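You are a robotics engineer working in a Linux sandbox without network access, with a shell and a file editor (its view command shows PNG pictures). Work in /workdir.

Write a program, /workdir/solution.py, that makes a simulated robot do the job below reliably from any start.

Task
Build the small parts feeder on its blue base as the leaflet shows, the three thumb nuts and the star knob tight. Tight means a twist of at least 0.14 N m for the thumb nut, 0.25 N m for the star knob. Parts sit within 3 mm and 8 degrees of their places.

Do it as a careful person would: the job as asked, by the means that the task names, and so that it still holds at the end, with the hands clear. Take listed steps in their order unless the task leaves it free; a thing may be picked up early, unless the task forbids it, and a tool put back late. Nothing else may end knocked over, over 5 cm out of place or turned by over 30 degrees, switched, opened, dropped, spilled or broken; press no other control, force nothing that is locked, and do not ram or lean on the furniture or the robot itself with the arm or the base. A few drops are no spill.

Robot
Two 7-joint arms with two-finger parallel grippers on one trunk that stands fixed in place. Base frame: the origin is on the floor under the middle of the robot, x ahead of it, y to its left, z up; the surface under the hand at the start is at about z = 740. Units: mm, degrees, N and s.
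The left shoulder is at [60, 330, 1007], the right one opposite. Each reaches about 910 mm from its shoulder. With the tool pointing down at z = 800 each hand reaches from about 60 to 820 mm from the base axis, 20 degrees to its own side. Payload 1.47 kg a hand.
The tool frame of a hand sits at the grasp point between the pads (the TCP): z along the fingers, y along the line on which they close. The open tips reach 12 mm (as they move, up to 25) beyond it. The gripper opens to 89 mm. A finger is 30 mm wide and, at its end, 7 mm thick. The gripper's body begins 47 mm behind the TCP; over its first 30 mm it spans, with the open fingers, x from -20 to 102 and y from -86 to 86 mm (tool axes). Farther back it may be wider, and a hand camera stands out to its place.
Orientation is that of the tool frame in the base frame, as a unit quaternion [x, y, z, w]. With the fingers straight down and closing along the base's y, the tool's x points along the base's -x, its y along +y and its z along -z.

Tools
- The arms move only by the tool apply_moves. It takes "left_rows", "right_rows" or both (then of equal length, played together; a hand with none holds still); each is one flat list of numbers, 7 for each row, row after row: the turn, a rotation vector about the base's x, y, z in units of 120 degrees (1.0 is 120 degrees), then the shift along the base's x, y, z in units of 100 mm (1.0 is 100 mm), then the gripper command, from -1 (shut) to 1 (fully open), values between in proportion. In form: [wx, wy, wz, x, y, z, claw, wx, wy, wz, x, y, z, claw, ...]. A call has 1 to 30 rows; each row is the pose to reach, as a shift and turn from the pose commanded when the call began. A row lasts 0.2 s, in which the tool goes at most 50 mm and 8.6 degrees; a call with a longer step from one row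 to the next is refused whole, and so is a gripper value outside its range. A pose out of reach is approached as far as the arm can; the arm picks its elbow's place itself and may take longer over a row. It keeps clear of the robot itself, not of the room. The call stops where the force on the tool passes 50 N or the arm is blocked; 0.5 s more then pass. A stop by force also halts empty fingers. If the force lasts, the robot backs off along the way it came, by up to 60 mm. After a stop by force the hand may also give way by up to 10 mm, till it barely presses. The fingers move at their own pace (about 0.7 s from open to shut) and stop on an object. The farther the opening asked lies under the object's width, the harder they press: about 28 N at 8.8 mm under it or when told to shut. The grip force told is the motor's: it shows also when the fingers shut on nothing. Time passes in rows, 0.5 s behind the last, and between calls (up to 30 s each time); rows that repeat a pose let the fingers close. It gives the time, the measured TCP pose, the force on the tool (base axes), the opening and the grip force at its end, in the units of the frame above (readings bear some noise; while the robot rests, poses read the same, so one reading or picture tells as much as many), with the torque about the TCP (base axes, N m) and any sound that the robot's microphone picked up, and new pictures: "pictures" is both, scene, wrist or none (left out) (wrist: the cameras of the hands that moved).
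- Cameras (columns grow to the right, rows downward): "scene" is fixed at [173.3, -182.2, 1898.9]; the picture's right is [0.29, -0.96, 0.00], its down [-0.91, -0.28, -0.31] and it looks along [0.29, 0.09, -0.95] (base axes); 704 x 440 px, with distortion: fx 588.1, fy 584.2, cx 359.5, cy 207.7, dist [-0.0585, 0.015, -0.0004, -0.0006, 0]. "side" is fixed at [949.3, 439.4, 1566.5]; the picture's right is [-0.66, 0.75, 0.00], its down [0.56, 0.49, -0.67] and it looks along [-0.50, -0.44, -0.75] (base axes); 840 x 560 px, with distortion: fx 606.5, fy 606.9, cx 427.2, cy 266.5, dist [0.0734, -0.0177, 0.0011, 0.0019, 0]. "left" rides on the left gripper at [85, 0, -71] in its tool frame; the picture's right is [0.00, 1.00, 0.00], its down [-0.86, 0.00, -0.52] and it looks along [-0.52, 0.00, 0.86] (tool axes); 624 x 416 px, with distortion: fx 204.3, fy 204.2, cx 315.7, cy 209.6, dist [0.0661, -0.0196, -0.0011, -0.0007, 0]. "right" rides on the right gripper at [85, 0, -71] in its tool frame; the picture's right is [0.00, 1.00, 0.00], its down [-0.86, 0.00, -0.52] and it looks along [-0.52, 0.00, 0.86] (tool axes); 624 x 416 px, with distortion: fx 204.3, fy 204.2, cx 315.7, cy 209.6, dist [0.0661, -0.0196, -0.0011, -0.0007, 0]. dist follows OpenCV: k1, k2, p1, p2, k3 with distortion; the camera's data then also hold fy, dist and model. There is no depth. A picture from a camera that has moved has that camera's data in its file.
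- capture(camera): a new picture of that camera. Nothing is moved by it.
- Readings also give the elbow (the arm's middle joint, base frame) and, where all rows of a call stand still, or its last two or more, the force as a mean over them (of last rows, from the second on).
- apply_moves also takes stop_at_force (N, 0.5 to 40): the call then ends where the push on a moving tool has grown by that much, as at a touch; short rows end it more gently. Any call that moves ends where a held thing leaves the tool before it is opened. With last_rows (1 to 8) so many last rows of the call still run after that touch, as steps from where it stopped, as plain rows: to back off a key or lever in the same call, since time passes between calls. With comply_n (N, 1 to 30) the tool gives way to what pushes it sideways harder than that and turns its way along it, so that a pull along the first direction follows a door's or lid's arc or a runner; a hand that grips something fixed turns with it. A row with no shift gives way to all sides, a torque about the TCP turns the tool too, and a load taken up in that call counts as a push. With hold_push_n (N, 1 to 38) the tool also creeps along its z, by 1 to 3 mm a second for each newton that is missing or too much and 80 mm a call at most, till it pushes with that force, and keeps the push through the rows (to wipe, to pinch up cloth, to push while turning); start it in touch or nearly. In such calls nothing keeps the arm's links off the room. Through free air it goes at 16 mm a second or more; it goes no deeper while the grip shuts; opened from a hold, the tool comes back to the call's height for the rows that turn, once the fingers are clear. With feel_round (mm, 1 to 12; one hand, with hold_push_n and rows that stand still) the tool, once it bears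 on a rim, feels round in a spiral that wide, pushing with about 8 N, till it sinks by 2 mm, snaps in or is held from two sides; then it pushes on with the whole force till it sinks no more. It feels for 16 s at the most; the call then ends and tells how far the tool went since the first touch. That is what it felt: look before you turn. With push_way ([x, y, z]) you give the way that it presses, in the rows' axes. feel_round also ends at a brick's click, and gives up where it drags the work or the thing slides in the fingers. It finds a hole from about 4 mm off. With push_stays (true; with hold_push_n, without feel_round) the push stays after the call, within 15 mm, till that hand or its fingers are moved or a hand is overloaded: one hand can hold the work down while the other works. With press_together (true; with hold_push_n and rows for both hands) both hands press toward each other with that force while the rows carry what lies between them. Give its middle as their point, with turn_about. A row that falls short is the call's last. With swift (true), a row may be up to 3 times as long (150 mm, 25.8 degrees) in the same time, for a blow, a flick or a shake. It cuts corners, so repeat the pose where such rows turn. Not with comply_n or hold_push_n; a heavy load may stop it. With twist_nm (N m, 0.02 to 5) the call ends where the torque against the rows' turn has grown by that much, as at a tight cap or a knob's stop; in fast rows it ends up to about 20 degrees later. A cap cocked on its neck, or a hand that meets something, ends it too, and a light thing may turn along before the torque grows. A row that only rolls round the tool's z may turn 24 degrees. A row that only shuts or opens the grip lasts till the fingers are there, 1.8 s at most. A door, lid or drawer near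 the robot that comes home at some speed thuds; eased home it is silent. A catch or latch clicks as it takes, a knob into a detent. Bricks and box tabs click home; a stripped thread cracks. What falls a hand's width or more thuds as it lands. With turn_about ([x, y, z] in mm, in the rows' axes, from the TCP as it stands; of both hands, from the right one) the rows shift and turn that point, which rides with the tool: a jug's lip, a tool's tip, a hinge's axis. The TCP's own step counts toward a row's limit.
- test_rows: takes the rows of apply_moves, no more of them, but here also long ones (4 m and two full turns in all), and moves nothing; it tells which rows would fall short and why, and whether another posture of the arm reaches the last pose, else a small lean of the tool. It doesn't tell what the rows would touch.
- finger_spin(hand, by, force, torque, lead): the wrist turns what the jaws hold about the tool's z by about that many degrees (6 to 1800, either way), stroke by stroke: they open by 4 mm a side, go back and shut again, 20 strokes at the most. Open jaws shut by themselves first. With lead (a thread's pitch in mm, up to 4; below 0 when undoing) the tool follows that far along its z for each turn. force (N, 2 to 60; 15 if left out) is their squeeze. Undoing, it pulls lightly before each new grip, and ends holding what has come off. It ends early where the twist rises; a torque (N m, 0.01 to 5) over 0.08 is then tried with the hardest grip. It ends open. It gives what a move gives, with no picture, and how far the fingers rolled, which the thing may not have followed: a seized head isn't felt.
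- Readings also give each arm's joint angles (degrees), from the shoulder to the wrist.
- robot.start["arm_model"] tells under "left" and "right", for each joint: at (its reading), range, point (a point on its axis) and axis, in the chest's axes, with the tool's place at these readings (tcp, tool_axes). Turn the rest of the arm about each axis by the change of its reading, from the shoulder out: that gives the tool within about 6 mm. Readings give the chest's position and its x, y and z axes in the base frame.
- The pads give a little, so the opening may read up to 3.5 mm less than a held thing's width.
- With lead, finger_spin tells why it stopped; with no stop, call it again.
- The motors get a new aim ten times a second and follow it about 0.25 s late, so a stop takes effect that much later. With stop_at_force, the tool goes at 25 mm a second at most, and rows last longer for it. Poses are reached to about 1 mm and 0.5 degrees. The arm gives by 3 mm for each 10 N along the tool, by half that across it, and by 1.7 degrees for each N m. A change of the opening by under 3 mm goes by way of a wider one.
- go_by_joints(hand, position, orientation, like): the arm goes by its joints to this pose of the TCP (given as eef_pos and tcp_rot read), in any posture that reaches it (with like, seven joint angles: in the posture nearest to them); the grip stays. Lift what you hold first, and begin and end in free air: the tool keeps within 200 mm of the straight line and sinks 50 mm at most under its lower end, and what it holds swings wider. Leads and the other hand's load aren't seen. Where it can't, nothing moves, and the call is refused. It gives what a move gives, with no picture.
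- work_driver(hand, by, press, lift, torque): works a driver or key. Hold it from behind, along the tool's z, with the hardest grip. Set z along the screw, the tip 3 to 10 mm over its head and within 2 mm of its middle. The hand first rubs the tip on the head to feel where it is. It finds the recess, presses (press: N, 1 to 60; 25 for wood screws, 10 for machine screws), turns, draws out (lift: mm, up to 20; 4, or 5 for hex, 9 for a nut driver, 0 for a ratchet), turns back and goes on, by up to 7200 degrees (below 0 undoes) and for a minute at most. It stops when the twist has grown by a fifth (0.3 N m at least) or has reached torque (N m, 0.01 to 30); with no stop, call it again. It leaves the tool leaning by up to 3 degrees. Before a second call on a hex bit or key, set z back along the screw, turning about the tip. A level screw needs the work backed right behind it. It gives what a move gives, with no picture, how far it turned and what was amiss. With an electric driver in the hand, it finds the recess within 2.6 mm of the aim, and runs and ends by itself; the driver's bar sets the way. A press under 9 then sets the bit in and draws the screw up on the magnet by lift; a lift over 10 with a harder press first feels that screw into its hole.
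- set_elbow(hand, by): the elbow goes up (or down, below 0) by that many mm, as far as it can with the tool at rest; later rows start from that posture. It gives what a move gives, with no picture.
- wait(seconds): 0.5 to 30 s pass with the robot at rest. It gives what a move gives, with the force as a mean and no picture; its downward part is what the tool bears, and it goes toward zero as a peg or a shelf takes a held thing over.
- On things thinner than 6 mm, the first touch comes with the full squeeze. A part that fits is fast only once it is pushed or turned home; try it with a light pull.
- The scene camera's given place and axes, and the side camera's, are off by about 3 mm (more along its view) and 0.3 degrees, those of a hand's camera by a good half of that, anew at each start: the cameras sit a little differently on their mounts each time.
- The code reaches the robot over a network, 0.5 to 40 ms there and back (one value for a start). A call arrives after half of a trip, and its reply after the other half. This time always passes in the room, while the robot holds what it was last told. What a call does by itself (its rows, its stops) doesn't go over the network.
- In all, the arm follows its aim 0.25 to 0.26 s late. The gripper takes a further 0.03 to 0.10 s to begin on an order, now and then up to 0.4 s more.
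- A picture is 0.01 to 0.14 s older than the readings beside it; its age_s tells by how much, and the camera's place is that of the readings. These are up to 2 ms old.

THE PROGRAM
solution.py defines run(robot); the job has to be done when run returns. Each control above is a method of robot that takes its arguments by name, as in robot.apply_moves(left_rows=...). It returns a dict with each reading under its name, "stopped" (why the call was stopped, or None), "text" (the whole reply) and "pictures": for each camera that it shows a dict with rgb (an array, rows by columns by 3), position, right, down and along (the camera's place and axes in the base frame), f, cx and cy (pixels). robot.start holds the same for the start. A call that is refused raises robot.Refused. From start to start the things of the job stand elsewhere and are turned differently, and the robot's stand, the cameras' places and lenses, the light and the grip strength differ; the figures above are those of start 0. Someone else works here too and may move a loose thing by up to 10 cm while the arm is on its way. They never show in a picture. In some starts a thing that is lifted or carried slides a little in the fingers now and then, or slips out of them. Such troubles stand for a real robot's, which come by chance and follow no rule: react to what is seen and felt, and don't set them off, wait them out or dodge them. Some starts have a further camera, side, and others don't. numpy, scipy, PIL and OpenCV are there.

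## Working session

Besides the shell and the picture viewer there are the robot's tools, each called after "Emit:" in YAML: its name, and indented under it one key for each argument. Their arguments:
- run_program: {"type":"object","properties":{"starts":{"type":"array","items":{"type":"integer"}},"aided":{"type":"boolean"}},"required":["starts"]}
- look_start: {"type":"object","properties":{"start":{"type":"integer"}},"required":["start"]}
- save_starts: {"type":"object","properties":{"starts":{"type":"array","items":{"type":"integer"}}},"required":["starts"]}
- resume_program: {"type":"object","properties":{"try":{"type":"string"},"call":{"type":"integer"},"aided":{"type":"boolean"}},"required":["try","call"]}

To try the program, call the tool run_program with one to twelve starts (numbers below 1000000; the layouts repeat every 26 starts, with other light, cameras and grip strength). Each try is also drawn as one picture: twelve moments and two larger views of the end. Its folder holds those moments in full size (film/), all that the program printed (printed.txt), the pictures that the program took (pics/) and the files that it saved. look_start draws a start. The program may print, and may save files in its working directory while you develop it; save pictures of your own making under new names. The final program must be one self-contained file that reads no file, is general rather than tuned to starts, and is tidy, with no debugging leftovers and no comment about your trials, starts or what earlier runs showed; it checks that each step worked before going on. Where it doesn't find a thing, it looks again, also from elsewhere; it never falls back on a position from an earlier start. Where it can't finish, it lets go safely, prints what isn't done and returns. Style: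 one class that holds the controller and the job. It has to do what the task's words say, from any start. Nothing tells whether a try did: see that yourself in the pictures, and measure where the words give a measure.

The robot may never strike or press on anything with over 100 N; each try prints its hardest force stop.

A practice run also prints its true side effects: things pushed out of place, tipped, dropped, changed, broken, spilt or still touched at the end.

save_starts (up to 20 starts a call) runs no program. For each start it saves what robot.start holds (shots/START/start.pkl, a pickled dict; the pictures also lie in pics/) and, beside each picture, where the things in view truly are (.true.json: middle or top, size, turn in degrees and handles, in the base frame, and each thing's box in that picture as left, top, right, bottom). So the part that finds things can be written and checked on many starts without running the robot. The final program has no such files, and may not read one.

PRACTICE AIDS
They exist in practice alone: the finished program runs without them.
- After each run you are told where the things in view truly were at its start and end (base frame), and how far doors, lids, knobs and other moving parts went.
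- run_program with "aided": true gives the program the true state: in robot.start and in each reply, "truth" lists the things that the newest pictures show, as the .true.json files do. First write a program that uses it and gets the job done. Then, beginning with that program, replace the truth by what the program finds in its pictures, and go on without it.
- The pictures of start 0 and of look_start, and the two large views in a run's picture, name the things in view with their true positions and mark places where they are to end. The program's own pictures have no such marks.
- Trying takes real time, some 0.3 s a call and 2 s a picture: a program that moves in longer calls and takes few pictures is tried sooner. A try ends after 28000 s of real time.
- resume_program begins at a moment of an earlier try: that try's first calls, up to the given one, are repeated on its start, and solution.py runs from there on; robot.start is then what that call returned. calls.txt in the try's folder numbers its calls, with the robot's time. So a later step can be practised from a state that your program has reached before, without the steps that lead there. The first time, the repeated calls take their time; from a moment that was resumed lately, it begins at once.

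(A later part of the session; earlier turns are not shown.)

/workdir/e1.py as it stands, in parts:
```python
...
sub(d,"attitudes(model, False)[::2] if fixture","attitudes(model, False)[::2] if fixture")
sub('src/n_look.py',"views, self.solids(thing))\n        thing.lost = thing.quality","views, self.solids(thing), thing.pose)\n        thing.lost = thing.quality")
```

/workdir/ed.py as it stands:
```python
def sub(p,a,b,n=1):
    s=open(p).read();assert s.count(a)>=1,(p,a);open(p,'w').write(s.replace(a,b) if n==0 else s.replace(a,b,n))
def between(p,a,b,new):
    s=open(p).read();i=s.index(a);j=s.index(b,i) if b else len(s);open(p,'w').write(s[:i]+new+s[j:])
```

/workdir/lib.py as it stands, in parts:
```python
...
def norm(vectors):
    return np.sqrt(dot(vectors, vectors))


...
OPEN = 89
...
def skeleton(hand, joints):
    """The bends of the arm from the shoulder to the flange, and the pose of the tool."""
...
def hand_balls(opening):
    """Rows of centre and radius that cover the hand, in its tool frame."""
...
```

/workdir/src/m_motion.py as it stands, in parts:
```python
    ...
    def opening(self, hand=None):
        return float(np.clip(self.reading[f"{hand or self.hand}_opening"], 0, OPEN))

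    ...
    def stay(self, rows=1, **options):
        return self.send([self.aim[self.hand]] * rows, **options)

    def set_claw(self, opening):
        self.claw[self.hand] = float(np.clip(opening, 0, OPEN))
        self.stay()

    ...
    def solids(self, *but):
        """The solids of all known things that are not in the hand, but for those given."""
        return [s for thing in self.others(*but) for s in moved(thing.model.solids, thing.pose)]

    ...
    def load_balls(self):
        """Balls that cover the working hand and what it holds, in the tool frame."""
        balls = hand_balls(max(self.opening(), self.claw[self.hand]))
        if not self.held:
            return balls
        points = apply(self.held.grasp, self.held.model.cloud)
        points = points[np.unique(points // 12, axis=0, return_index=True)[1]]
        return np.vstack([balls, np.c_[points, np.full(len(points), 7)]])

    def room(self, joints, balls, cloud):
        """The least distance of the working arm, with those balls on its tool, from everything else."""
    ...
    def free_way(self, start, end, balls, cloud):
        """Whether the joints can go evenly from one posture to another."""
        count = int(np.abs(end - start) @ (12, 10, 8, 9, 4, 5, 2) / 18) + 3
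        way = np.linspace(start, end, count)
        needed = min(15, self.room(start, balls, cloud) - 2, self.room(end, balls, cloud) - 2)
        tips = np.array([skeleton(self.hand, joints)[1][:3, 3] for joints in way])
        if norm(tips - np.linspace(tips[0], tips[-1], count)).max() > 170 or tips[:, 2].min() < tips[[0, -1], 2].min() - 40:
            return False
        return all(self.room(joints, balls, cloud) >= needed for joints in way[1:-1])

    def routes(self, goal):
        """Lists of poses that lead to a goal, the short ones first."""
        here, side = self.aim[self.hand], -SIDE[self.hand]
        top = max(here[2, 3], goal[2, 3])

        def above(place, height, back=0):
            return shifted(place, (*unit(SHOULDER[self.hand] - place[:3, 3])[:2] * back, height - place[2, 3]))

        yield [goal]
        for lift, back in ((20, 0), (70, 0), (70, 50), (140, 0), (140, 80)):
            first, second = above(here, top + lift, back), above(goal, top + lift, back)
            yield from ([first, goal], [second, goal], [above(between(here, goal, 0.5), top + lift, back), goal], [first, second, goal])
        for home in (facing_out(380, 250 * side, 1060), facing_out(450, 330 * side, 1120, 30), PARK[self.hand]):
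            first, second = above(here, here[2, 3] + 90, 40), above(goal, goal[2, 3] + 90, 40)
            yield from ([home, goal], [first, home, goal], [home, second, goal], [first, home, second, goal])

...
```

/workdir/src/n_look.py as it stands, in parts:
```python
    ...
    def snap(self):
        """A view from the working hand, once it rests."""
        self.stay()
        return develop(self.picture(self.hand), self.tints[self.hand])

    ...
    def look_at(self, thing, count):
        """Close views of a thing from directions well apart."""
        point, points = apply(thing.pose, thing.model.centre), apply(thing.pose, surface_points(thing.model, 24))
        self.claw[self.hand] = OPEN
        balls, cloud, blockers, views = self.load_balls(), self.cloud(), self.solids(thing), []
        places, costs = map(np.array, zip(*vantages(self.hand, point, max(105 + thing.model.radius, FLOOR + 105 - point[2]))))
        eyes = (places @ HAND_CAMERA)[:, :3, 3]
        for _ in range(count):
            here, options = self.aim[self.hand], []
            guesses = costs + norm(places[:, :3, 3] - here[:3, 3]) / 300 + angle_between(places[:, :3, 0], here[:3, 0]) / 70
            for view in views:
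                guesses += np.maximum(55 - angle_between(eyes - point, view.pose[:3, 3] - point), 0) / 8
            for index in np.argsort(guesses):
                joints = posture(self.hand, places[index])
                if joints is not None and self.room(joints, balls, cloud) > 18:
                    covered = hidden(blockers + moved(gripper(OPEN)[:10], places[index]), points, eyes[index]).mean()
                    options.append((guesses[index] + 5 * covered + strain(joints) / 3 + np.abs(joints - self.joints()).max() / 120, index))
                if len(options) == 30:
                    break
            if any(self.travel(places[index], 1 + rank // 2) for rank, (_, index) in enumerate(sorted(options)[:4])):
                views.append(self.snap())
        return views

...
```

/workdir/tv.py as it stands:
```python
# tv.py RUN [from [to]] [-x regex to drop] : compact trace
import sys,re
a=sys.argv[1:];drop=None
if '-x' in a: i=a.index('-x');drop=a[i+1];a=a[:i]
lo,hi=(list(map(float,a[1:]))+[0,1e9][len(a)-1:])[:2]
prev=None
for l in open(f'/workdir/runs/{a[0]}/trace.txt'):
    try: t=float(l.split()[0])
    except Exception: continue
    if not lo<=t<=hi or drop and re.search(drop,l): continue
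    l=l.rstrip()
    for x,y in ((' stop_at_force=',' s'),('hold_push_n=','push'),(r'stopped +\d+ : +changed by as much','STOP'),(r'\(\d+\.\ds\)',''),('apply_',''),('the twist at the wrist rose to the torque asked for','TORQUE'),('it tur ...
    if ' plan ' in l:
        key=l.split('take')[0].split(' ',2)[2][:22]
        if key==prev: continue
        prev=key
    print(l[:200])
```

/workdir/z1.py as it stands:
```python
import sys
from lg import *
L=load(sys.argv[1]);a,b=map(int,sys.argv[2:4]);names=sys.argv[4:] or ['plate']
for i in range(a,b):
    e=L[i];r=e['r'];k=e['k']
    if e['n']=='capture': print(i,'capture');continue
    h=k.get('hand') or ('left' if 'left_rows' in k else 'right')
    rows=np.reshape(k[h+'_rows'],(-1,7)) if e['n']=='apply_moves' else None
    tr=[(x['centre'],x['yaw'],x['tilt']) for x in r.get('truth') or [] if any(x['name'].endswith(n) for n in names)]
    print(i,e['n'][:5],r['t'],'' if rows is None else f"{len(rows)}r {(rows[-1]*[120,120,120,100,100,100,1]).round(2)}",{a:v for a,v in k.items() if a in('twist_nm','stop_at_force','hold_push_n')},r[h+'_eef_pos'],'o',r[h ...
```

```bash
cd /workdir && cat > /tmp/e.py <<'EOF'
from ed import *
p='src/m_motion.py'
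sub(p,"hand_balls(max(self.opening(), self.claw[self.hand]))","hand_balls(self.opening())")
between(p,'''        needed = min(15''','''    def routes''','''        tips = np.array([skeleton(self.hand, joints)[1][:3, 3] for joints in way])
        if norm(tips - np.linspace(tips[0], tips[-1], count)).max() > 170 or tips[:, 2].min() < tips[[0, -1], 2].min() - 40:
            return False
        margins = np.minimum(*(self.room(way[end], balls, cloud) - 2 + 0.1 * norm(tips - tips[end]) for end in (0, -1)))
        return all(self.room(joints, balls, cloud) >= min(margin, 15) for joints, margin in zip(way[1:-1], margins[1:]))

''')
p='src/n_look.py'
sub(p,'''        self.claw[self.hand] = OPEN
        balls, cloud, blockers, views = self.load_balls(), self.cloud(), self.solids(thing), []
''','''        balls, cloud, blockers, views = np.vstack([hand_balls(OPEN), self.load_balls()]), self.cloud(), self.solids(thing), []
''')
sub(p,'''        """A view from the working hand, once it rests."""
        self.stay()
''','''        """A view from the working hand, once it rests and, if it is empty, has opened."""
        self.set_claw(self.claw[self.hand] if self.held else OPEN)
''')
EOF
python3 /tmp/e.py; grep -n "snap()" src/*.py | cut -c1-120; for s in 4 6 11 12 3 5; do echo == $s; python3 tv.py 014_start$s 100 | grep -E "seated|False|lose|LOST|REST|FAILED|REFUSED|gone|twist_nm=0.[123][0-9]" | cut -c1-120 | sed -e 's/truth.*====//' ; done | head -170
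```

```text
src/n_look.py:63:                views.append(self.snap())
src/n_look.py:92:                        close.append(self.snap())
src/p_work.py:11:        quality, shown = self.match(thing, [self.snap()])
src/p_work.py:57:        thing, view, tool = self.held, self.snap(), self.tool()
== 4
164 #107 seated spring True q1.15 off[0 0.3 0.3 0.2 -0.1 0.6]  
205 #142 seated spring True q1.33 off[0.2 0.1 0.8 0.2 -0.1 0.1]  
243 #177 seated spring True q1.23 off[0.4 -0.7 0.2 0.1 0.1 -0.1]  
255 #187 seated spring True q1.14 off[-0.3 -0.3 0.9 0.3 0 0.4]  
255 #187 seated spring True q1.09 off[0.1 -0.5 0.1 0.1 0.1 0.5]  
255 #187 seated spring True q1.11 off[-0.3 0 0.4 0.1 0.1 0.5]  
298 #222 seated plate True q1.98 off[0 -0.2 0.6 0.1 0 -0.6]  
433 #293 twist_nm=0.196 [514.4 -137.3 872.1] F [0.1 -1.1 0.0] o 19.3 T0.07 g22.9 j26.3 [514.0 -137.0 848.0] y-87.0 base[
443 #295 twist_nm=0.18200000000000002 [514.0 -137.2 871.9] F [-0.1 -1.4 0.2] o 19.4 T0.15 g23.1 j26.6 [514.0 -137.0 848.
452 #297 twist_nm=0.168 [514.1 -137.3 871.8] F [0.0 0.3 -0.4] o 19.4 T0.13 g22.8 j26.3 [514.0 -137.0 848.0] y-91.0 base[
461 #299 twist_nm=0.15680000000000002 [514.0 -137.4 871.7] F [0.5 -0.6 0.4] o 19.0 T0.09 g22.7 j26.6 [514.0 -137.0 848.0
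471 #301 twist_nm=0.14700000000000002 [513.6 -137.4 872.1] F [0.5 0.1 0.2] o 19.4 T-0.07 g22.9 j80.2 [514.0 -137.0 848.0
483 #310 seated nut True q1.81 off[-0.4 0.7 0.6 0.1 0 0 ]  
532 #349 seated bowl True q1.29 off[0.3 0.7 -0.3 0.3 -0.1 0.1]  
578 #386 seated cone True q1.24 off[0.1 0.6 0.7 0 0 0 ]  
625 #422 seated clamp washer True q1.22 off[-0.8 -0.6 0 0.1 0 0 ]  
740 #480 twist_nm=0.35 [460.4 -129.7 931.7] F [-0.6 1.0 0.0] o 37.9 T-0.11 g22.8 j51.2 [514.0 -137.0 848.0] y-92.0 base[
754 #489 seated star knob False q0.37 off[-2.6 -3.4 1.5 -6.1 5 -5.5] 
759 #495 seated star knob True q1.11 off[-0.5 -0.4 0 0.2 0.1 -27.5] ==== 
801 #532 seated light gate True q1.48 off[0 -1 -0.6 0 0.1 -0.8]  
860 #571 seated air jet True q1.25 off[0.2 0.3 -0.5 0 -0.1 -0.7]  
903 #607 seated track wiper True q1.34 off[0.6 0.1 -0.3 0 0 -0.4]  
== 6
177 #118 seated spring True q1.25 off[0.2 0.1 0 0.1 0.1 0.1]  
227 #156 seated spring True q1.25 off[0.1 -0.3 0.2 0.1 -0.1 1 ]  
271 #192 seated spring True q1.16 off[0.3 -0.5 0.6 0 0.1 -0.4]  
284 #202 seated spring True q1.03 off[-0.1 0.6 0.1 0.1 0 0.8]  
284 #202 seated spring True q0.95 off[-0.3 -0.3 0.4 0.2 -0.1 0.4]  
284 #202 seated spring True q1.00 off[0.2 -0.7 -0.3 0.1 0.2 0.3]  
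328 #238 seated plate True q1.49 off[1 -0.7 -0.6 0 0 -0.7]  
459 #307 twist_nm=0.196 [558.5 -137.0 872.5] F [1.8 1.1 0.2] o 19.0 T0.12 g27.7 j25.4 [557.0 -137.0 848.0] y43.0 base[([
469 #309 twist_nm=0.18200000000000002 [558.2 -136.7 872.4] F [0.0 -0.1 0.1] o 19.4 T0.15 g27.8 j25.3 [558.0 -137.0 848.0
478 #311 twist_nm=0.168 [557.9 -136.1 872.2] F [0.1 0.5 0.6] o 19.3 T-0.05 g28.0 j76.7 [558.0 -137.0 848.0] y41.0 base[(
493 #321 seated nut True q1.73 off[-0.5 1.7 0.6 0.2 0.1 0 ]  
541 #360 seated bowl True q1.27 off[0.7 0 -0.1 0.1 0.1 0.3]  
590 #400 seated cone True q1.10 off[0.3 -0.8 0.5 -0.1 0.2 0 ]  
644 #438 seated clamp washer True q1.35 off[0.2 0.5 0.4 0.1 0 0 ]  
756 #498 twist_nm=0.35 [503.9 -130.8 931.6] F [-0.5 -0.3 1.2] o 41.9 T-0.12 g27.0 j136.1 [557.0 -136.0 848.0] y42.0 base
770 #507 seated star knob True q0.60 off[-0.4 0.5 1 0.1 0 -20.6] ==== 
820 #547 seated light gate True q1.29 off[0.3 -0.4 -0.3 0.1 -0.1 -0.1]  
875 #588 seated air jet True q1.15 off[0.5 0.1 0.1 -0.1 0 -0.3]  
875 #588 plan track wiper REST right c10.2 w36 take[343.4 -397.2 764.6 y120.0 t106.6] o50 leave[447.2 -536.5 774.6 y-90.
904 #609 pick track wiper False o49.9 g0.0 F[-0.4 -0.2 -0.1] 
1002 #685 seated track wiper True q1.40 off[-0.2 0.2 0.3 -0.1 0.1 0.6]  
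== 11
183 #116 seated spring True q1.25 off[0 0 -0.1 0.1 0 0.6]  
227 #152 seated spring True q1.28 off[0.1 0.2 -0.1 0 0 0.8]  
269 #190 seated spring True q1.34 off[0.1 0.1 0.1 0.1 0.1 0 ]  
281 #201 seated spring True q1.03 off[-0.4 -0.4 0.3 0.1 0 1.4]  
281 #201 seated spring True q1.07 off[-0.1 0.3 0.1 0.1 0 0.5]  
281 #201 seated spring True q0.90 off[-0.2 0.3 -0.2 0 -0.1 0.7]  
336 #240 seated plate True q2.05 off[0.6 -0.9 0.2 0.1 0 0.4]  
336 #240 plan nut REST left c9.3 w19 take[354.3 -216.7 771.2 y168.6 t150.0] o33 leave[396.2 61.1 771.7 y-150.0 t150.0] o
519 #341 twist_nm=0.196 [513.8 -86.5 871.7] F [-0.2 0.2 1.9] o 19.3 T0.09 g21.8 j23.5 [514.0 -87.0 848.0] y-3.0 base[([4
528 #343 twist_nm=0.18200000000000002 [513.7 -86.5 871.2] F [0.0 -2.4 0.6] o 19.3 T0.13 g22.4 j24.0 [514.0 -87.0 848.0] 
538 #345 twist_nm=0.168 [513.0 -86.4 871.9] F [0.1 1.2 0.2] o 19.2 T0.1 g21.9 j23.8 [514.0 -87.0 848.0] y-7.0 base[([457
548 #347 twist_nm=0.15680000000000002 [513.7 -86.8 871.5] F [0.5 -0.2 0.3] o 19.1 T-0.09 g22.4 j72.5 [514.0 -87.0 848.0]
560 #356 seated nut True q1.77 off[0.4 0.4 0.7 0 -0.1 0 ]  
608 #393 seated bowl True q1.27 off[0.7 0 0.2 -0.2 0.1 -0.4]  
661 #432 seated cone True q1.51 off[0.5 0 0.8 -0.1 0.2 0 ]  
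709 #468 seated clamp washer True q1.44 off[0.2 0.2 -0.1 0 0 0 ]  
827 #530 twist_nm=0.35 [460.3 -78.9 932.4] F [2.4 0.5 0.7] o 38.0 T-0.18 g20.6 j108.8 [514.0 -87.0 848.0] y-6.0 base[([4
841 #539 seated star knob True q0.57 off[1.2 1.4 -1.2 0 0 -15.3] ==== 
889 #578 seated light gate True q1.44 off[1 -0.2 0.5 -0.1 -0.1 -0.2]  
889 #578 plan air jet REST right c11.5 w34.5 take[251.6 -341.4 767.5 y75.5 t122.0] o48 leave[391.5 -491.1 774.5 y-120.0 
922 #602 REFUSED go_by_joints it found no way there; nothing moved
1073 #679 insert False at[0.3 3.6 20.4 -0.1 0 -0.7] held d[1.5 -0.4 4.5] t0/0 
1135 #728 seated air jet True q1.26 off[0.1 -0.1 0 -0.1 -0.1 0.6]  
1178 #766 seated track wiper True q1.36 off[0.4 0.2 0.2 -0.1 0.1 0.2]  
== 12
170 #116 seated spring True q1.20 off[0.1 -0.3 0.3 0.2 0 1.2]  
213 #152 seated spring True q1.33 off[0.2 0.1 0.3 0.2 0.1 0.8]  
261 #190 seated spring True q1.29 off[0.1 0.3 -0.1 0.2 0.1 0.6]  
274 #201 seated spring True q1.07 off[-0.2 0.5 0.2 0.2 0.2 1 ]  
274 #201 seated spring True q1.03 off[0.1 -0.2 0.2 0.2 0 -0.1]  
274 #201 seated spring True q0.72 off[0.1 0.3 0.2 0.2 0.1 0.2]  
324 #238 seated plate True q1.76 off[0 0.6 0.2 -0.1 0.1 0.1]  
332 #245 travel FAILED [352.0 -288.9 874.5 y178.8 t160.0] 
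464 #307 twist_nm=0.196 [514.0 -87.1 872.8] F [0.0 -0.7 0.1] o 19.2 T-0.09 g28.6 j-6.2 [514.0 -87.0 848.0] y-140.0 base[
480 #319 seated nut True q1.65 off[-0.9 0 0 0.2 0 0 ]  
526 #358 seated bowl True q1.13 off[0.2 -0.3 0 0.1 0.2 0.9]  
580 #395 seated cone True q1.39 off[-0.1 0.6 0.9 0.1 0.2 0 ]  
629 #434 seated clamp washer True q1.21 off[0 0 0.1 0.2 0 0 ]  
746 #494 twist_nm=0.35 [460.7 -79.0 933.1] F [0.3 0.1 0.1] o 42.0 T-0.15 g27.8 j-38.4 [514.0 -87.0 848.0] y-140.0 base[(
759 #503 seated star knob True q0.49 off[-1.4 -1.1 -0.1 0.2 0.1 -10.5] ==== 
806 #541 seated light gate True q1.50 off[0.6 0 -0.2 0.2 0 -0.6]  
854 #579 seated air jet True q1.21 off[0.1 1 0.1 0 -0.1 -1.1]  
903 #616 seated track wiper True q1.42 off[0.6 0.3 -0.1 0 -0.1 -1.1]  
== 3
227 #128 insert False at[-0.1 0.4 15.1 0 0.2 0.2] held d[-0.1 -2 4.4] t0/2 
360 #198 insert False at[0.1 -0.3 16 -0.3 0.1 -0.1] held d[-0.2 0.4 1.4] t0/0 
505 #271 insert False at[0 0.9 13.9 0.2 0.2 0.2] held d[-1.5 0.4 3.3] t0/1 
541 #297 lose spring[695.4 139.6 740.3 y27.1 t0.1] 
598 #344 seated spring True q1.23 off[0.2 0 0.2 0 0 0 ]  
643 #380 seated spring True q1.16 off[0.1 0 0.2 0 -0.1 0.7]  
689 #416 seated spring True q1.31 off[0.2 -0.2 0 -0.1 0 -1 ]  
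702 #426 seated spring True q1.21 off[-0.1 -0.1 -0.1 0.1 -0.2 0.3]  
702 #426 seated spring True q1.14 off[0.4 0.2 -0.4 -0.1 -0.1 0.6]  
702 #426 seated spring True q1.07 off[0.2 -0.2 -0.3 0.1 0.1 0.8]  
746 #461 seated plate True q1.98 off[0.6 -0.4 0.1 0 0.1 0.4]  
878 #528 twist_nm=0.196 [575.8 -23.6 872.6] F [-0.3 -0.7 0.6] o 19.2 T0.0 g28.2 j72.2 [577.0 -23.0 848.0] y92.0 base[([5
893 #540 seated nut True q1.60 off[0.3 0.2 -0.1 0 -0.1 0 ]  
941 #577 seated bowl True q1.15 off[0.2 0.2 -0.1 0 0.1 0.4]  
990 #613 seated cone True q1.59 off[0.3 0.6 0.5 0 -0.1 0 ]  
1038 #649 seated clamp washer True q1.26 off[-0.6 0.8 0.3 0 -0.1 0 ]  
1157 #709 twist_nm=0.35 [522.5 -12.5 932.6] F [-0.9 0.3 0.4] o 38.5 T-0.08 g27.8 j-83.9 [577.0 -23.0 848.0] y92.0 base[(
1170 #718 seated star knob True q0.80 off[-0.6 0.2 1 0 0 -19 ] ==== 
1224 #758 seated light gate True q1.43 off[0 -0.4 -0.4 0.1 -0.2 -0.4]  
1267 #795 seated air jet True q1.23 off[0 -0.1 -0.4 0.1 0 0.4]  
1312 #833 seated track wiper True q1.26 off[0.4 0.5 -0.3 0.2 0 -1.7]  
== 5
255 #136 insert False at[-0.2 1 15 0.3 0.1 0.4] held d[0.2 -1.1 2.3] t0/1 
311 #182 seated spring True q1.14 off[0.3 0.2 0 0.1 -0.1 -0.1]  
349 #218 seated spring True q0.88 off[-0.2 0.2 0.3 0.2 -0.1 0.1]  
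349 #218 plan spring REST right c9.7 w22 take[348.0 -431.7 767.8 y108.3 t120.9] o36 leave[319.1 -469.8 812.1 y-120.0 t15
408 #262 lose spring[324.1 -461.2 740.1 y60.9 t0.1] 
532 #334 insert False at[-0.2 0.2 14 0.2 0.1 0.2] held d[0 -0.3 1.6] t0/0 
593 #383 seated spring True q1.09 off[0 -0.1 0 0.2 0.2 0.2]  
610 #394 seated spring True q1.09 off[-0.3 -0.1 -0.3 0.1 -0.1 -0.3]  
610 #394 seated spring True q0.97 off[-0.2 0.1 0 0.3 0.2 0 ]  
610 #394 seated spring True q1.02 off[0.4 0.2 -0.3 0.1 0 -0.1]  
660 #430 seated plate True q1.90 off[-0.4 -0.4 0.2 0.1 -0.1 -0.5]  
779 #494 twist_nm=0.196 [554.4 -117.2 871.4] F [0.3 -0.1 0.3] o 19.1 T0.09 g21.1 j33.4 [554.0 -117.0 848.0] y-32.0 base[
788 #496 twist_nm=0.18200000000000002 [554.4 -117.3 871.1] F [-0.4 1.0 0.4] o 19.3 T0.12 g20.6 j33.6 [554.0 -117.0 848.0
797 #498 twist_nm=0.168 [554.4 -117.1 871.4] F [0.7 -0.7 0.1] o 19.2 T0.12 g20.4 j33.7 [554.0 -117.0 848.0] y-35.0 base[
806 #500 twist_nm=0.15680000000000002 [554.1 -117.3 871.8] F [0.1 -1.6 0.8] o 19.3 T0.08 g21.2 j33.6 [554.0 -117.0 848.0
816 #502 twist_nm=0.14700000000000002 [554.5 -117.0 871.6] F [0.1 -0.4 0.2] o 19.2 T-0.05 g20.5 j22.2 [554.0 -117.0 848.
834 #513 seated nut True q1.36 off[-0.5 0.4 -0.2 0.1 -0.1 0 ]  
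854 #531 pick bowl False o18.3 g0.0 F[-0.8 -0.3 0.1] 
896 #568 seated bowl True q1.34 off[0.9 0.1 0.3 0 0 0.6]  
944 #605 seated cone True q1.59 off[0.3 0.6 0.7 0 -0.1 0 ]  
991 #641 seated clamp washer True q1.19 off[-0.3 0 -0.3 0.1 -0.1 0 ]  
1102 #700 twist_nm=0.35 [500.4 -110.1 932.9] F [-0.3 0.2 0.7] o 38.7 T-0.1 g16.6 j108.5 [554.0 -117.0 848.0] y-37.0 base
1117 #710 seated star knob False q0.63 off[-1 2.2 -0.3 0.1 -0.1 -7.3] 
1122 #716 seated star knob True q0.88 off[-0.6 0.2 -0.4 0.1 0 -26.2] ==== 
1169 #753 seated light gate True q1.37 off[-0.2 0 -0.7 0.1 -0.2 -0.4]  
1221 #792 seated air jet True q1.28 off[-0.5 -0.1 -0.6 0.2 0 0.8]  
1268 #831 seated track wiper True q1.26 off[-0.2 0.5 0.3 -0.1 -0.1 1.3]  
```

```bash
cd /workdir && python3 tv.py 014_start3 130 600 | cut -c1-150 | sed -e 's/held //' | head -64
```

```text
140 #85 pick spring True o22.1 g28.2 F[-0.3 1.2 -2.0] d[-0.6 0.3 0 ] t0/0 
143 #88 sight [-0.8 0 0 -0.3 0 0 ] o22.1 d[0.1 1 -0.8] t0/1 
147 #92 sight [0.2 0 0 0 0.1 0 ] o22.1 d[0.5 0.7 0 ] t0/0 
148 #94 s3 [576.8 -23.4 847.9] F [-0.2 1.9 -0.9] o 22.1 STOP d[0.2 0.9 3.8] t0/0
150 #95 push4 [575.9 -23.4 848.0] F [0.5 0.4 0.2] o 22.1 d[0.4 0.8 3.9] t0/0
158 #98 sight [3.1 0 0.2 0.2 -0.5 0 ] o22.1 d[0.3 -2.2 4.1] t1/0 
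159 #100 s3 [576.5 -21.3 848.5] F [-0.8 0.2 0.7] o 22.1 STOP d[-0.3 -2.7 4.2] t1/1
161 #101 push4 [576.7 -21.7 848.3] F [0.5 -1.3 2.3] o 22.1 d[0 -2 4] t0/1
170 #104 sight [0 -0.1 0 0.2 -0.1 0 ] o22.1 d[0.3 -2.1 4.7] t0/2 
171 #106 s3 [576.3 -21.2 848.5] F [-0.1 -1.0 0.7] o 22.1 STOP d[-0.4 -2.4 4.3] t0/1
173 #107 push4 [576.8 -21.3 848.5] F [-0.7 -1.5 2.7] o 22.1 d[0 -2.5 4.3] t0/1
181 #110 sight [0 0 0 0.1 0.7 0 ] o22.1 d[0.5 -2 4.8] t1/2 
182 #112 s3 [576.8 -21.3 848.3] F [0.4 -0.7 -0.1] o 22.1 STOP d[-0.1 -2.5 4 ] t0/1
184 #113 push4 [576.9 -21.4 848.3] F [0.2 -2.2 2.7] o 22.1 d[0 -2.5 4 ] t0/1
193 #116 sight [0.1 0 0 -0.1 0 0 ] o22.1 d[-0.4 -2.5 4.7] t0/1 
194 #118 s3 [576.5 -21.4 851.8] F [0.1 -1.2 -0.8] o 22.1 STOP d[-0.4 -2.6 4.5] t0/1
195 #119 push4 [576.7 -21.6 848.5] F [0.0 -1.6 2.7] o 22.1 d[-0.1 -2.7 4.2] t0/1
202 #120 push4 [576.5 -21.6 848.5] F [-0.1 -3.0 2.2] o 22.1 d[-0.4 -2.7 4.2] t0/1
210 #123 sight [0.1 0 0 0.1 0.5 0 ] o22.1 d[0.3 -2.3 4.8] t0/2 
212 #125 s3 [575.9 -21.6 851.0] F [-0.2 -2.1 -2.4] o 22.1 STOP d[0.1 -2.6 4.7] t0/1
213 #126 push4 [576.8 -20.8 848.7] F [-0.2 -2.5 1.9] o 22.1 d[0.1 -1.9 4.4] t0/2
220 #127 push4 [576.9 -20.6 848.8] F [0.7 -1.6 0.4] o 22.1 d[0.1 -1.7 4.5] t0/2
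227 #128 insert False at[-0.1 0.4 15.1 0 0.2 0.2] d[-0.1 -2 4.4] t0/2 
233 #132 sight [-0.1 0 0 0 0 -0.1] o22.1 d[1.5 1 4.2] t0/2 
236 #136 s4 [700.1 138.3 824.7] F [0.0 -0.7 1.1] o 22.1 STOP d[1.5 1.3 4.4] t0/2
241 #139 set_down True 
241 #139 plan spring FIT left c3.6 w22 take[702.3 139.5 824.3 y-150.7 t179.8] o36 leave[576.3 -23.1 843.2 y86.6 t179.9] o36 goal[576.7 -16.0 764.0 y-9
247 #145 inspect spring left 2v q1.07[694.7 136.0 740.0 y27.4 t0.1] truth d[-0.8 0.1 0.4] y29.0 t0 
262 #154 pick spring True o22.0 g27.5 F[0.3 0.3 -2.3] d[-0.9 0 0.7] t0/0 
268 #157 sight [0.1 -0.1 0 0.2 0.3 -0.1] o22.0 d[0.3 1.8 1.2] t0/1 
272 #161 sight [-0.1 0 -0.1 -0.1 -0.4 0 ] o22.0 d[-0.3 0.6 2 ] t1/1 
273 #163 s3 [576.7 -22.4 853.8] F [-0.1 0.8 0.5] o 22.0 STOP d[0 1.4 2.2] t0/1
274 #164 push4 [576.0 -22.5 845.1] F [0.3 1.2 1.3] o 22.0 d[-0.6 1.5 1.5] t0/0
281 #165 push4 [576.2 -22.5 845.1] F [0.7 1.3 1.0] o 22.0 d[-0.5 1.4 1.5] t0/0
289 #168 sight [0.2 0 0 0 0.7 0 ] o22.0 d[-0.4 1.9 2.1] t1/0 
291 #170 s3 [576.6 -23.6 854.7] F [0.4 -0.4 0.0] o 22.0 STOP d[-0.1 1.2 2.1] t0/1
292 #171 push4 [576.7 -22.5 845.1] F [-0.8 3.1 2.4] o 22.0 d[0.1 1.6 1.6] t1/0
298 #172 push4 [576.7 -22.5 845.1] F [0.2 1.2 1.1] o 22.0 d[0 1.5 1.5] t0/0
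307 #175 sight [-0.2 0 0 0 -0.5 0 ] o22.0 d[0.1 0.6 1.3] t1/1 
308 #177 s3 [576.6 -22.6 845.0] F [-0.8 0.2 -0.1] o 22.0 STOP d[-0.1 1.1 1.4] t0/0
310 #178 push4 [576.9 -22.7 845.0] F [-0.6 0.4 2.7] o 22.0 d[0.2 1.1 1.4] t0/0
319 #181 sight [0.3 0 0 0.1 1.4 0 ] o22.0 d[-0.6 1.5 1.8] t1/0 
320 #183 s3 [576.4 -23.3 854.7] F [0.7 -0.3 0.1] o 22.0 STOP d[-0.3 1.4 2.1] t0/1
321 #184 push4 [576.6 -21.8 845.1] F [0.2 3.1 2.5] o 22.0 d[-0.2 0.9 1.5] t0/1
328 #185 push4 [576.4 -22.2 844.9] F [-0.6 2.0 2.3] o 22.0 d[-0.3 1.5 1.3] t0/0
337 #188 sight [-0.1 0 0 0 -0.8 0 ] o22.0 d[0.3 0.5 1.5] t1/1 
338 #190 s3 [576.6 -23.0 845.1] F [1.0 -0.4 -0.6] o 22.0 STOP d[-0.1 0.7 1.5] t0/0
340 #191 push4 [576.4 -22.9 845.0] F [0.0 1.1 1.5] o 22.0 d[-0.3 0.8 1.4] t0/0
349 #194 sight [0.1 0 0 0 -0.1 0 ] o22.0 d[0.2 1.6 1.3] t0/0 
350 #196 s3 [576.3 -22.8 844.7] F [-0.2 0.2 -0.1] o 22.0 STOP d[-0.4 0.9 1.1] t0/0
352 #197 push4 [576.2 -22.3 844.7] F [0.2 -0.3 0.7] o 22.0 d[-0.5 1.3 1.1] t0/0
360 #198 insert False at[0.1 -0.3 16 -0.3 0.1 -0.1] d[-0.2 0.4 1.4] t0/0 
368 #202 sight [1.5 -0.1 0.2 0.1 -1.7 0 ] o22.0 d[-2 -1.7 4.4] t2/1 
372 #206 s4 [703.6 140.1 824.3] F [0.7 -0.5 0.4] o 22.0 STOP d[-2.1 -0.9 4.5] t0/1
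376 #209 set_down True 
383 #215 inspect spring left 2v q0.97[695.9 136.9 740.0 y27.0 t0.1] truth d[-0.6 0.1 0.4] y27.0 t0 
394 #224 pick spring True o20.2 g27.7 F[0.3 0.2 -2.5] d[0 0.2 0.2] t0/0 
398 #227 sight [1.6 -0.2 0.1 0.1 0.6 0 ] o20.2 d[-1 -0.1 2.6] t1/0 
401 #231 sight [0 0 0 0 -0.4 0 ] o20.2 d[-1.7 0.1 2.7] t0/0 
403 #233 s3 [577.4 -23.8 857.5] F [-0.6 -0.1 -1.5] o 20.2 STOP d[-0.9 -0.2 3.1] t0/0
404 #234 push4 [577.0 -22.9 848.7] F [-2.6 -0.6 2.8] o 20.2 d[-1.4 -0.3 3.3] t0/0
410 #235 push4 [577.0 -22.9 848.7] F [-2.6 0.2 2.9] o 20.2 d[-1.4 -0.3 3.3] t0/0
419 #238 sight [0.1 0 0 0 0 0 ] o20.2 d[-1.6 -0.1 2.3] t0/0 
420 #240 s3 [577.9 -23.5 858.1] F [-0.1 -0.4 -1.1] o 20.2 STOP d[-1.3 0.1 2.7] t0/0
```

```bash
cd /workdir && cat es.py lg.py; sed -n '/^def refine/,$p' src/c_camera.py
```

```text
# offline test of sight on logged in-hand pictures
from lg import *
M=pickle.load(open('v/mounts.pkl','rb'))
for run in sys.argv[1:]:
    L=load(run);last=None;out={}
    for i in caps(L):
        e=L[i];st=e['state']
        if st['held'] is None: last=None;continue
        b=builder(e,M.get(run));t=b.held;v=view(e,M.get(run));b.snap=lambda:v
        if last is None: n=0;t.taken=getattr(t,'taken',None) if getattr(t,'taken',None) is not None else t.grasp
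        else: t.taken=last
        n+=1
        if n>4: continue
        before=b.tool()@t.taken;b.sight();last=t.taken;P=b.tool()@t.grasp
        T=[x for x in e['r'].get('truth') or [] if x['name'].endswith(t.name)]
        if not T: continue
        c=apply(P,t.model.centre);x=min(T,key=lambda x:norm(c-x['centre']));d=c-x['centre'];d0=apply(before,t.model.centre)-x['centre']
        tot,sh,pl=b.debug;gain=(tot.max()-tot[0])/sh[0]
        if norm(d)>2.8 or norm(d0)>3.5 or gain>.1 or abs(lean(P)-x['tilt'])>3.5: print(run[4:],i,t.name,n,'d0',d0.round(1),'d',d.round(1),f"t{lean(before):.0f}>{lean(P):.0f}/{x['tilt']} q{tot[0]/sh[0]:.2f} gain{gain:.2f}",flush=True)
        else: out.setdefault(t.name,[]).append([*d,lean(P)-x['tilt'],tot[0]/sh[0]])
    for k,a in out.items(): print('   ',k,len(a),np.mean(a,0).round(1),np.std(a,0).round(1))
    del L
from lib import *
import pickle,sys,os,time
np.set_printoptions(suppress=True,precision=2,linewidth=200)
def brief(T): return f"[{T[0,3]:.1f} {T[1,3]:.1f} {T[2,3]:.1f} y{bearing(T[:,0]):.1f} t{lean(T):.1f}]"
def load(d):
    L=[];f=open(f'/workdir/runs/{d}/log.pkl','rb')
    while True:
        try: L.append(pickle.load(f))
        except EOFError: return L
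def rgb(e): return cv2.imdecode(e['pic']['png'],1)
class R:
    Refused=KeyError
def builder(e,mounts=None):
    st=e['state'];r=R();r.start=dict(st['reading'],pictures={c:0 for c in st['mounts']})
    b=FeederBuilder(r)
    for k,v in st.items():
        if k not in('things','held','reading'): setattr(b,k,v)
    if mounts: b.mounts=mounts
    b.things=[Record(**t,model=SHAPES[t['name']]) for t in st['things']]
    for t in b.things:
        if getattr(t,'step',None) is not None: t.step=STEPS[t.step]
    b.base=b.things[0] if b.things else None;b.held=None if st['held'] is None else b.things[st['held']]
    return b
def view(e,mounts=None,tints=None):
    b=builder(e,mounts);cam=e['k']['camera']
    b.robot.capture=lambda camera:dict(pictures={camera:dict(e['pic'],rgb=rgb(e))})
    v=b.picture(cam);raw=v.rgb
    v=develop(v,(tints or b.tints)[cam]);v.raw=raw;return v
def caps(L,a=0,b=10**9): return [i for i,e in enumerate(L) if e['n']=='capture' and a<=i<b]
def draw(v,items,centre=None,half=70,size=400,blockers=()):
    H,W=v.free.shape
    if centre is None: x0,y0,k=0,0,size/H;out=cv2.resize(v.raw,None,fx=k,fy=k,interpolation=cv2.INTER_CUBIC)
    else:
        c,r,d=project(v,np.array([centre],float));h=half*v.focal/d[0];x0,y0,k=c[0]-h,r[0]-h,size/2/h
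        out=cv2.warpAffine(v.raw,np.array([[k,0,-k*(x0-.5)-.5],[0,k,-k*(y0-.5)-.5]]),(size,size),flags=cv2.INTER_CUBIC)
    for (m,P),col in zip(items,[(255,0,0),(0,255,0),(255,0,255),(0,255,255),(255,255,0)]*9):
        E=seen_edges(m,apply(inverse(P),v.pose[:3,3]),blockers,P)
        c,r,_=project(v,apply(P,E[:,:3]))
        for x,y in zip(c,r): cv2.circle(out,(int(((x-x0+.5)*k-.5)*16),int(((y-y0+.5)*k-.5)*16)),14,col,-1,cv2.LINE_AA,4)
    return out
def sheet(ims,name,cols=3,labels=None):
    ims=[i.copy() for i in ims]
    for i,l in zip(ims,labels or []): cv2.putText(i,str(l),(4,16),0,.55,(255,255,0),1,cv2.LINE_AA)
    h=max(i.shape[0] for i in ims);w=max(i.shape[1] for i in ims)
    ims=[np.pad(i,((0,h-i.shape[0]),(0,w-i.shape[1]),(0,0))) for i in ims]
    while len(ims)%cols: ims.append(ims[0]*0)
    cv2.imwrite(f'/workdir/v/{name}.png',np.vstack([np.hstack(ims[i:i+cols]) for i in range(0,len(ims),cols)])[...,::-1])
def refine(model, start, views, reaches, leeway, blockers=(), mounts=None, pivot=None):
    """Fit a model's pose to the edges in the views, searching so many mm from them round by round.
    Leeway is how far it is expected to lie from the start (mm and degrees in the axes of the
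    pivot, by default its centre). Given the cameras' mounts, it corrects these as well."""
    cameras = sorted({view.camera for view in views}) if mounts else []
    prior = 1 / np.r_[leeway, [2, 2, 4, 0.25, 0.25, 0.25] * len(cameras)] ** 2
    pivot, total = pose(*model.centre) if pivot is None else pivot, np.zeros(len(prior))
    for round_, reach in enumerate(reaches):
        place = start @ pivot @ twist(total[:6]) @ inverse(pivot)
        if round_ % 3 == 0:
            shown = [seen_edges(model, apply(inverse(place), view.pose[:3, 3]), blockers, place) for view in views]
        normal_matrix, pull = np.diag(prior), -prior * total
        for view, edges in zip(views, shown):
            stride = 1 + len(edges) // 250 * int(reach > 1)
            edges = edges[::stride]
            points = apply(place, edges[:, :3])
            local = apply(inverse(view.pose), points)
            depth = np.maximum(local[:, 2:], 20)
            scale = view.focal / depth.mean() if len(depth) else 1
            pixels = np.clip(reach * scale, 0.7, 6)
            normal, miss, weight = find_edges(view, points, edges[:, 3:6] @ place[:3, :3].T, pixels)
            slope = np.c_[normal, -dot(normal, local[:, :2]) / depth[:, 0]] * view.focal / depth
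            own = slope @ view.pose[:3, :3].T @ (place @ pivot)[:3, :3]
            jacobian = np.zeros((len(points), len(prior)))
            jacobian[:, :6] = np.c_[own, np.radians(np.cross(apply(inverse(pivot), edges[:, :3]), own))]
            if cameras:
                first = 6 + 6 * cameras.index(view.camera)
                jacobian[:, first:first + 6] = -np.c_[slope, np.radians(np.cross(local, slope))]
            weight = weight * stride * np.minimum(edges[:, 6] * scale / 3, 1) / (1 + (2 * miss / pixels) ** 2)
            normal_matrix += jacobian.T @ (jacobian * weight[:, None])
            pull += jacobian.T @ (miss * weight)
        total += np.linalg.solve(normal_matrix, pull)
        for view in views if cameras else ():
            first = 6 + 6 * cameras.index(view.camera)
            view.pose = view.given @ mounts[view.camera] @ twist(total[first:first + 6])
    for camera, change in zip(cameras, total[6:].reshape(-1, 6)):
        mounts[camera] = mounts[camera] @ twist(change)
    return start @ pivot @ twist(total[:6]) @ inverse(pivot)
```

```bash
cd /workdir && python3 tv.py 014_start11 885 1135 | cut -c1-170 | sed -e 's/held //' | head -50; python3 tv.py 014_start5 830 860 | cut -c1-200;  python3 tv.py 014_start6 875 960 | cut -c1-220
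```

```text
889 #578 seated light gate True q1.44 off[1 -0.2 0.5 -0.1 -0.1 -0.2] truth d[1 0 0] y-145.0 t0 ==== 
889 #578 plan air jet REST right c11.5 w34.5 take[251.6 -341.4 767.5 y75.5 t122.0] o48 leave[391.5 -491.1 774.5 y-120.0 t150.0] o48 goal[393.0 -472.0 740.5 y-30.0 t0.0] 
901 #588 inspect air jet right 3v q1.41[267.2 -311.4 749.7 y167.5 t89.7] truth d[0.3 -0.2 0.1] y-13.0 t90 
920 #601 pick air jet True o33.8 g21.9 F[0.5 0.9 0.1] d[0.3 -0.8 0.3] t90/90 
922 #602 REFUSED go_by_joints it found no way there; nothing moved
930 #606 sight [-0.3 -0.4 0 0 -0.3 -0.1] o33.8 d[-0.8 1 0.6] t0/1 
938 #613 set_down True 
938 #613 plan air jet FIT right c4.2 w18 take[388.3 -470.3 785.8 y-29.8 t179.8] o32 leave[378.6 -23.6 937.4 y-34.8 t179.9] o32 goal[382.3 -26.1 892.1 y-34.8 t0.1] 
945 #619 inspect air jet right 2v q1.31[393.3 -472.2 740.0 y-34.7 t0.0] truth d[0.3 -0.1 0 ] y146.0 t0 
960 #631 pick air jet True o18.0 g21.8 F[0.4 0.9 -0.6] d[0.9 -0.4 0.5] t0/0 
965 #635 sight [1.7 0 0.1 0 -0.1 0 ] o18.0 d[2 -1.8 4.6] t0/1 
968 #639 sight [-0.7 0.1 0 0 -0.6 0 ] o18.0 d[1.8 -1.6 4.2] t1/1 
969 #641 s3 [378.7 -23.2 954.2] F [-0.5 -0.2 0.2] o 18.0 STOP d[1.5 -0.4 4.2] t0/1
970 #642 push4 [377.9 -23.6 941.1] F [2.7 -0.8 2.8] o 18.0 d[0.9 -0.9 4.3] t0/0
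977 #643 push4 [378.1 -23.4 941.1] F [1.6 0.0 2.6] o 18.0 d[1 -0.7 4.2] t0/0
985 #646 sight [0.2 -0.1 0 0 0 0 ] o18.0 d[1.6 -1 3.8] t0/0 
987 #648 s3 [378.4 -23.0 954.1] F [0.1 -0.7 0.2] o 18.0 STOP d[1.4 -1.4 4.2] t0/0
988 #649 push4 [378.5 -22.9 941.1] F [0.6 -0.1 4.2] o 18.0 d[1.7 -1.3 4.3] t0/0
994 #650 push4 [378.5 -22.7 941.1] F [1.5 0.3 4.0] o 18.0 d[1.7 -1.1 4.2] t0/0
1003 #653 sight [-0.1 0.1 0 0 0 0 ] o18.0 d[1.2 -0.4 4.7] t0/0 
1004 #655 s3 [377.6 -22.3 955.0] F [1.5 -0.9 1.7] o 18.0 STOP d[1.6 -0.7 4.1] t0/0
1006 #656 push4 [378.3 -21.6 940.9] F [2.9 -2.3 3.0] o 18.0 d[1.5 -1 4.1] t0/0
1012 #657 push4 [378.3 -21.5 940.9] F [3.0 -1.6 3.1] o 18.0 d[1.5 -0.8 4.1] t0/0
1021 #660 sight [0.3 0 0 0 0.3 0 ] o18.0 d[1.8 -1.1 4.4] t0/0 
1022 #662 s3 [379.0 -21.6 954.4] F [-0.7 -1.2 0.3] o 18.0 STOP d[2.1 -1.1 4.5] t0/1
1023 #663 push4 [379.1 -21.2 940.9] F [0.8 0.9 2.4] o 18.0 d[1.4 -1.7 4 ] t0/0
1030 #664 push4 [379.4 -21.0 940.9] F [0.2 -0.8 3.3] o 18.0 d[1.8 -1.4 4.1] t0/0
1039 #667 sight [-0.1 0 0 0 -0.2 0 ] o18.0 d[1.8 -1.1 4.3] t0/0 
1040 #669 s3 [378.8 -21.0 954.3] F [1.0 -0.6 0.6] o 18.0 STOP d[1.9 -1.5 4.4] t0/0
1041 #670 push4 [379.4 -20.3 940.9] F [0.2 -2.3 3.6] o 18.0 d[1.6 -0.9 4.1] t0/0
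1047 #671 push4 [379.4 -20.3 940.9] F [0.5 -1.7 4.5] o 18.0 d[1.6 -0.8 4 ] t0/0
1056 #674 sight [-0.2 0 0 0 -0.2 0 ] o18.0 d[1 -1.2 4.4] t0/0 
1057 #676 s3 [379.1 -20.3 954.3] F [0.8 -1.2 0.7] o 18.0 STOP d[0.9 -0.8 4.3] t0/0
1059 #677 push4 [379.5 -20.0 940.9] F [1.1 -2.6 3.9] o 18.0 d[1.5 -0.6 4 ] t0/0
1065 #678 push4 [379.4 -19.9 940.9] F [1.0 -1.4 3.7] o 18.0 d[1.4 -1.4 4 ] t0/0
1073 #679 insert False at[0.3 3.6 20.4 -0.1 0 -0.7] d[1.5 -0.4 4.5] t0/0 
1079 #684 sight [0.1 -0.1 0 0 0.2 0 ] o18.0 d[1.5 -1.3 4.4] t0/0 
1082 #688 s4 [388.5 -468.9 789.2] F [-0.9 0.4 0.0] o 18.0 STOP d[1.5 -1.3 4.3] t0/0
1087 #691 set_down True 
1093 #697 inspect air jet right 2v q1.36[392.2 -471.4 740.0 y-35.1 t0.0] truth d[0.1 -0.3 0 ] y145.0 t0 
1106 #706 pick air jet True o18.0 g22.0 F[0.8 0.4 0.1] d[0.6 0 -0.2] t0/0 
1112 #710 sight [-0.8 -0.1 0 0 0.3 0 ] o18.0 d[0.7 -0.3 -0.4] t0/0 
1114 #714 sight [1.8 0 0.1 0 -0.4 0 ] o18.0 d[-0.5 -0.2 -0.3] t0/1 
1116 #716 s3 [377.9 -18.5 950.0] F [-0.3 0.0 0.2] o 18.0 STOP d[-0.9 0.5 0.2] t0/0
1117 #717 push4 [377.9 -18.5 936.7] F [-0.6 0.3 2.8] o 18.0 d[-0.8 0.6 -0.1] t0/0
1124 #718 push15 [378.1 -18.0 936.5] F [-3.2 -2.2 14.3] o 18.0 d[-0.6 0.2 -0.3] t0/0
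1126 #719 insert True at[0.3 2 -0.3 0.2 -0.2 0.1] d[-0.5 0.1 -0.2] t0/0 
1135 #728 seated air jet True q1.26 off[0.1 -0.1 0 -0.1 -0.1 0.6] truth d[-0.2 0.3 0.1] y144.0 t0 ==== 
1135 #728 plan track wiper FIT right c4.1 w18 take[423.9 -239.1 793.3 y-15.2 t179.9] o32 leave[462.9 20.3 937.4 y-91.5 t179.9] o32 goal[462.7 15.9 892.1 y-91.5 t0.1] 
834 #513 seated nut True q1.36 off[-0.5 0.4 -0.2 0.1 -0.1 0 ] truth d[-0.2 -0.4 0.4] y-37.0 t0 ==== 
834 #513 plan bowl FIT right c2.3 w4 take[599.1 -462.9 779.0 y-48.6 t180.0] o18 leave[569.7 -70.5 906.8 y-60.1 t179.9] o18 goal[500.3 -110.5 868.0 y-90.1 t0.1] 
840 #519 inspect bowl right 2v q1.30[539.0 -515.8 740.1 y-78.9 t0.1] truth d[-0.2 -0.5 0.1] y-79.0 t0 
854 #531 pick bowl False o18.3 g0.0 F[-0.8 -0.3 0.1] 
875 #588 seated air jet True q1.15 off[0.5 0.1 0.1 -0.1 0 -0.3] truth d[0.2 0.6 -0.1] y145.0 t0 ==== 
875 #588 plan track wiper REST right c10.2 w36 take[343.4 -397.2 764.6 y120.0 t106.6] o50 leave[447.2 -536.5 774.6 y-90.0 t165.0] o50 goal[438.2 -521.8 740.5 y0.0 t0.0] 
889 #598 inspect track wiper right 3v q1.19[338.9 -362.6 749.1 y-157.3 t88.4] truth d[0.1 0.2 0.5] y23.0 t90 
900 #606 s8 [347.5 -404.8 768.7] F [0.5 -0.1 1.2] o 49.9 STOP
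904 #609 pick track wiper False o49.9 g0.0 F[-0.4 -0.2 -0.1] 
917 #619 inspect track wiper right 3v q1.19[338.8 -362.6 749.1 y-158.2 t89.1] truth d[-0.2 0.3 0.5] y23.0 t90 
930 #631 pick track wiper True o36.4 g27.3 F[-0.1 0.5 -0.8] held d[-0.2 0.1 2.1] t89/90 
936 #635 sight [1.5 0.1 0.1 -0.1 0 0.2] o36.0 held d[0.6 1 1.7] t0/2 
940 #639 s4 [450.9 -504.1 771.7] F [-0.5 0.8 1.0] o 36.0 STOP held d[0.4 0.8 1.7] t0/1
944 #642 set_down True 
944 #642 plan track wiper FIT right c3.5 w18 take[440.1 -525.9 791.0 y-59.8 t179.8] o32 leave[504.6 -31.4 937.2 y90.1 t179.9] o32 goal[504.6 -36.0 891.9 y-89.9 t0.1] 
954 #649 inspect track wiper right 2v q1.35[437.2 -521.0 740.0 y121.4 t0.0] truth d[-0.5 -0.3 0 ] y-58.0 t0 
```

```bash
cd /workdir && python3 z1.py 014_start5 525 532 bowl | cut -c1-230; python3 z1.py 014_start6 603 608 wiper | cut -c1-250; python3 z1.py 014_start5 501 503 nut | cut -c1-250
```

```text
525 apply 849.9 1r [-0.   -0.   -0.   -0.37  0.1  -2.12 -0.6 ] {} [600.0, -463.4, 781.9] o 18.6 g 1.0 F [-1.9, 0.5, 7.0] j 36.6  [([535.0, -520.0, 762.0], -79.0, 0)]
526 apply 850.7 1r [ 0.    0.   -0.   -0.44  0.1  -2.05 -0.6 ] {} [600.1, -463.3, 781.8] o 18.6 g 1.3 F [-3.4, -0.2, 12.0] j 36.6  [([535.0, -520.0, 762.0], -79.0, 0)]
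527 apply 851.4 1r [-0.   -0.   -0.   -0.51  0.03 -1.98 -0.6 ] {} [600.1, -463.2, 781.8] o 18.6 g 1.1 F [-4.1, -0.2, 14.5] j 36.6  [([535.0, -520.0, 762.0], -79.0, 0)]
528 apply 852.1 1r [-0.  -0.  -0.   0.   0.   0.  -0.6] {} [600.1, -463.2, 781.8] o 18.6 g 1.2 F [-3.0, 0.7, 14.2] j 36.6  [([535.0, -520.0, 762.0], -79.0, 0)]
529 apply 853.2 3r [ 0.    0.   -0.    0.06  0.05 18.   -0.6 ] {} [598.9, -463.1, 791.2] o 18.3 g 0.0 F [-0.2, -0.7, 0.3] j 36.4  [([535.0, -520.0, 762.0], -79.0, 0)]
530 apply 854.8 4r [ 0.  -0.  -0.   0.   0.  90.  -0.6] {} [597.8, -462.6, 880.6] o 18.3 g 0.0 F [-0.8, -0.3, 0.1] j 35.9  [([535.0, -520.0, 762.0], -79.0, 0)]
531 go_by 856.4  {} [602.4, -482.5, 880.7] o 18.3 g 0.0 F [0.5, -0.3, 0.4] j 50.8  [([535.0, -520.0, 762.0], -79.0, 0)]
603 apply 899.6 3r [  0.     0.     0.     0.     0.   -10.     0.12] {'stop_at_force': 8} [350.4, -414.7, 769.8] o 49.9 g 0.0 F [-0.2, 0.6, 0.0] j -155.7  [([337.0, -382.0, 749.0], 23.0, 90)]
604 apply 900.3 1r [ 0.   -0.   -0.   -0.35  1.01 -0.08  0.12] {} [350.9, -412.7, 769.8] o 49.9 g 0.1 F [-0.8, 1.1, -0.4] j -155.7  [([337.0, -382.0, 749.0], 23.0, 90)]
605 apply 901.7 4r [ 0.   -0.    0.   -6.58 15.95 -5.13  0.12] {'stop_at_force': 8} [347.5, -404.8, 768.7] o 49.9 g 0.0 F [0.5, -0.1, 1.2] j -155.8 stopped in row 4 (right hand): the force on the tool changed [([337.0, -382.0, 749.0], 23.0, 90)]
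606 apply 902.4 1r [0.   0.   0.   0.   0.   0.   0.12] {} [347.7, -404.9, 769.0] o 49.9 g 0.2 F [0.8, 0.1, 2.0] j -155.8  [([337.0, -382.0, 749.0], 23.0, 90)]
607 apply 903.5 3r [  0.     0.     0.     6.5  -15.94   5.26   0.12] {} [352.8, -422.0, 773.9] o 49.9 g 0.1 F [-0.3, 0.3, -0.3] j -155.5  [([337.0, -382.0, 749.0], 23.0, 90)]
501 apply 822.3 20r [ -0.   -0.  -70.    0.    0.   -0.6  -1. ] {'twist_nm': 0.14700000000000002} [554.5, -117.0, 871.6] o 19.2 g 20.5 F [0.1, -0.4, 0.2] j 22.2 stopped in row 18 (right hand): the torque grew by the amoun [([314.0, -392.0, 747.0], -9
502 apply 823.3 1r [ 0.    0.    0.    0.    0.    0.   -0.26] {} [554.5, -117.0, 871.6] o 33.4 g 0.0 F [-0.3, 0.6, 0.1] j 22.2  [([314.0, -392.0, 747.0], -98.0, 0), ([554.0, -117.0, 848.0], -38.0, 0), ([370.0, -39.0, 755.0], 62.0, 0)]
```

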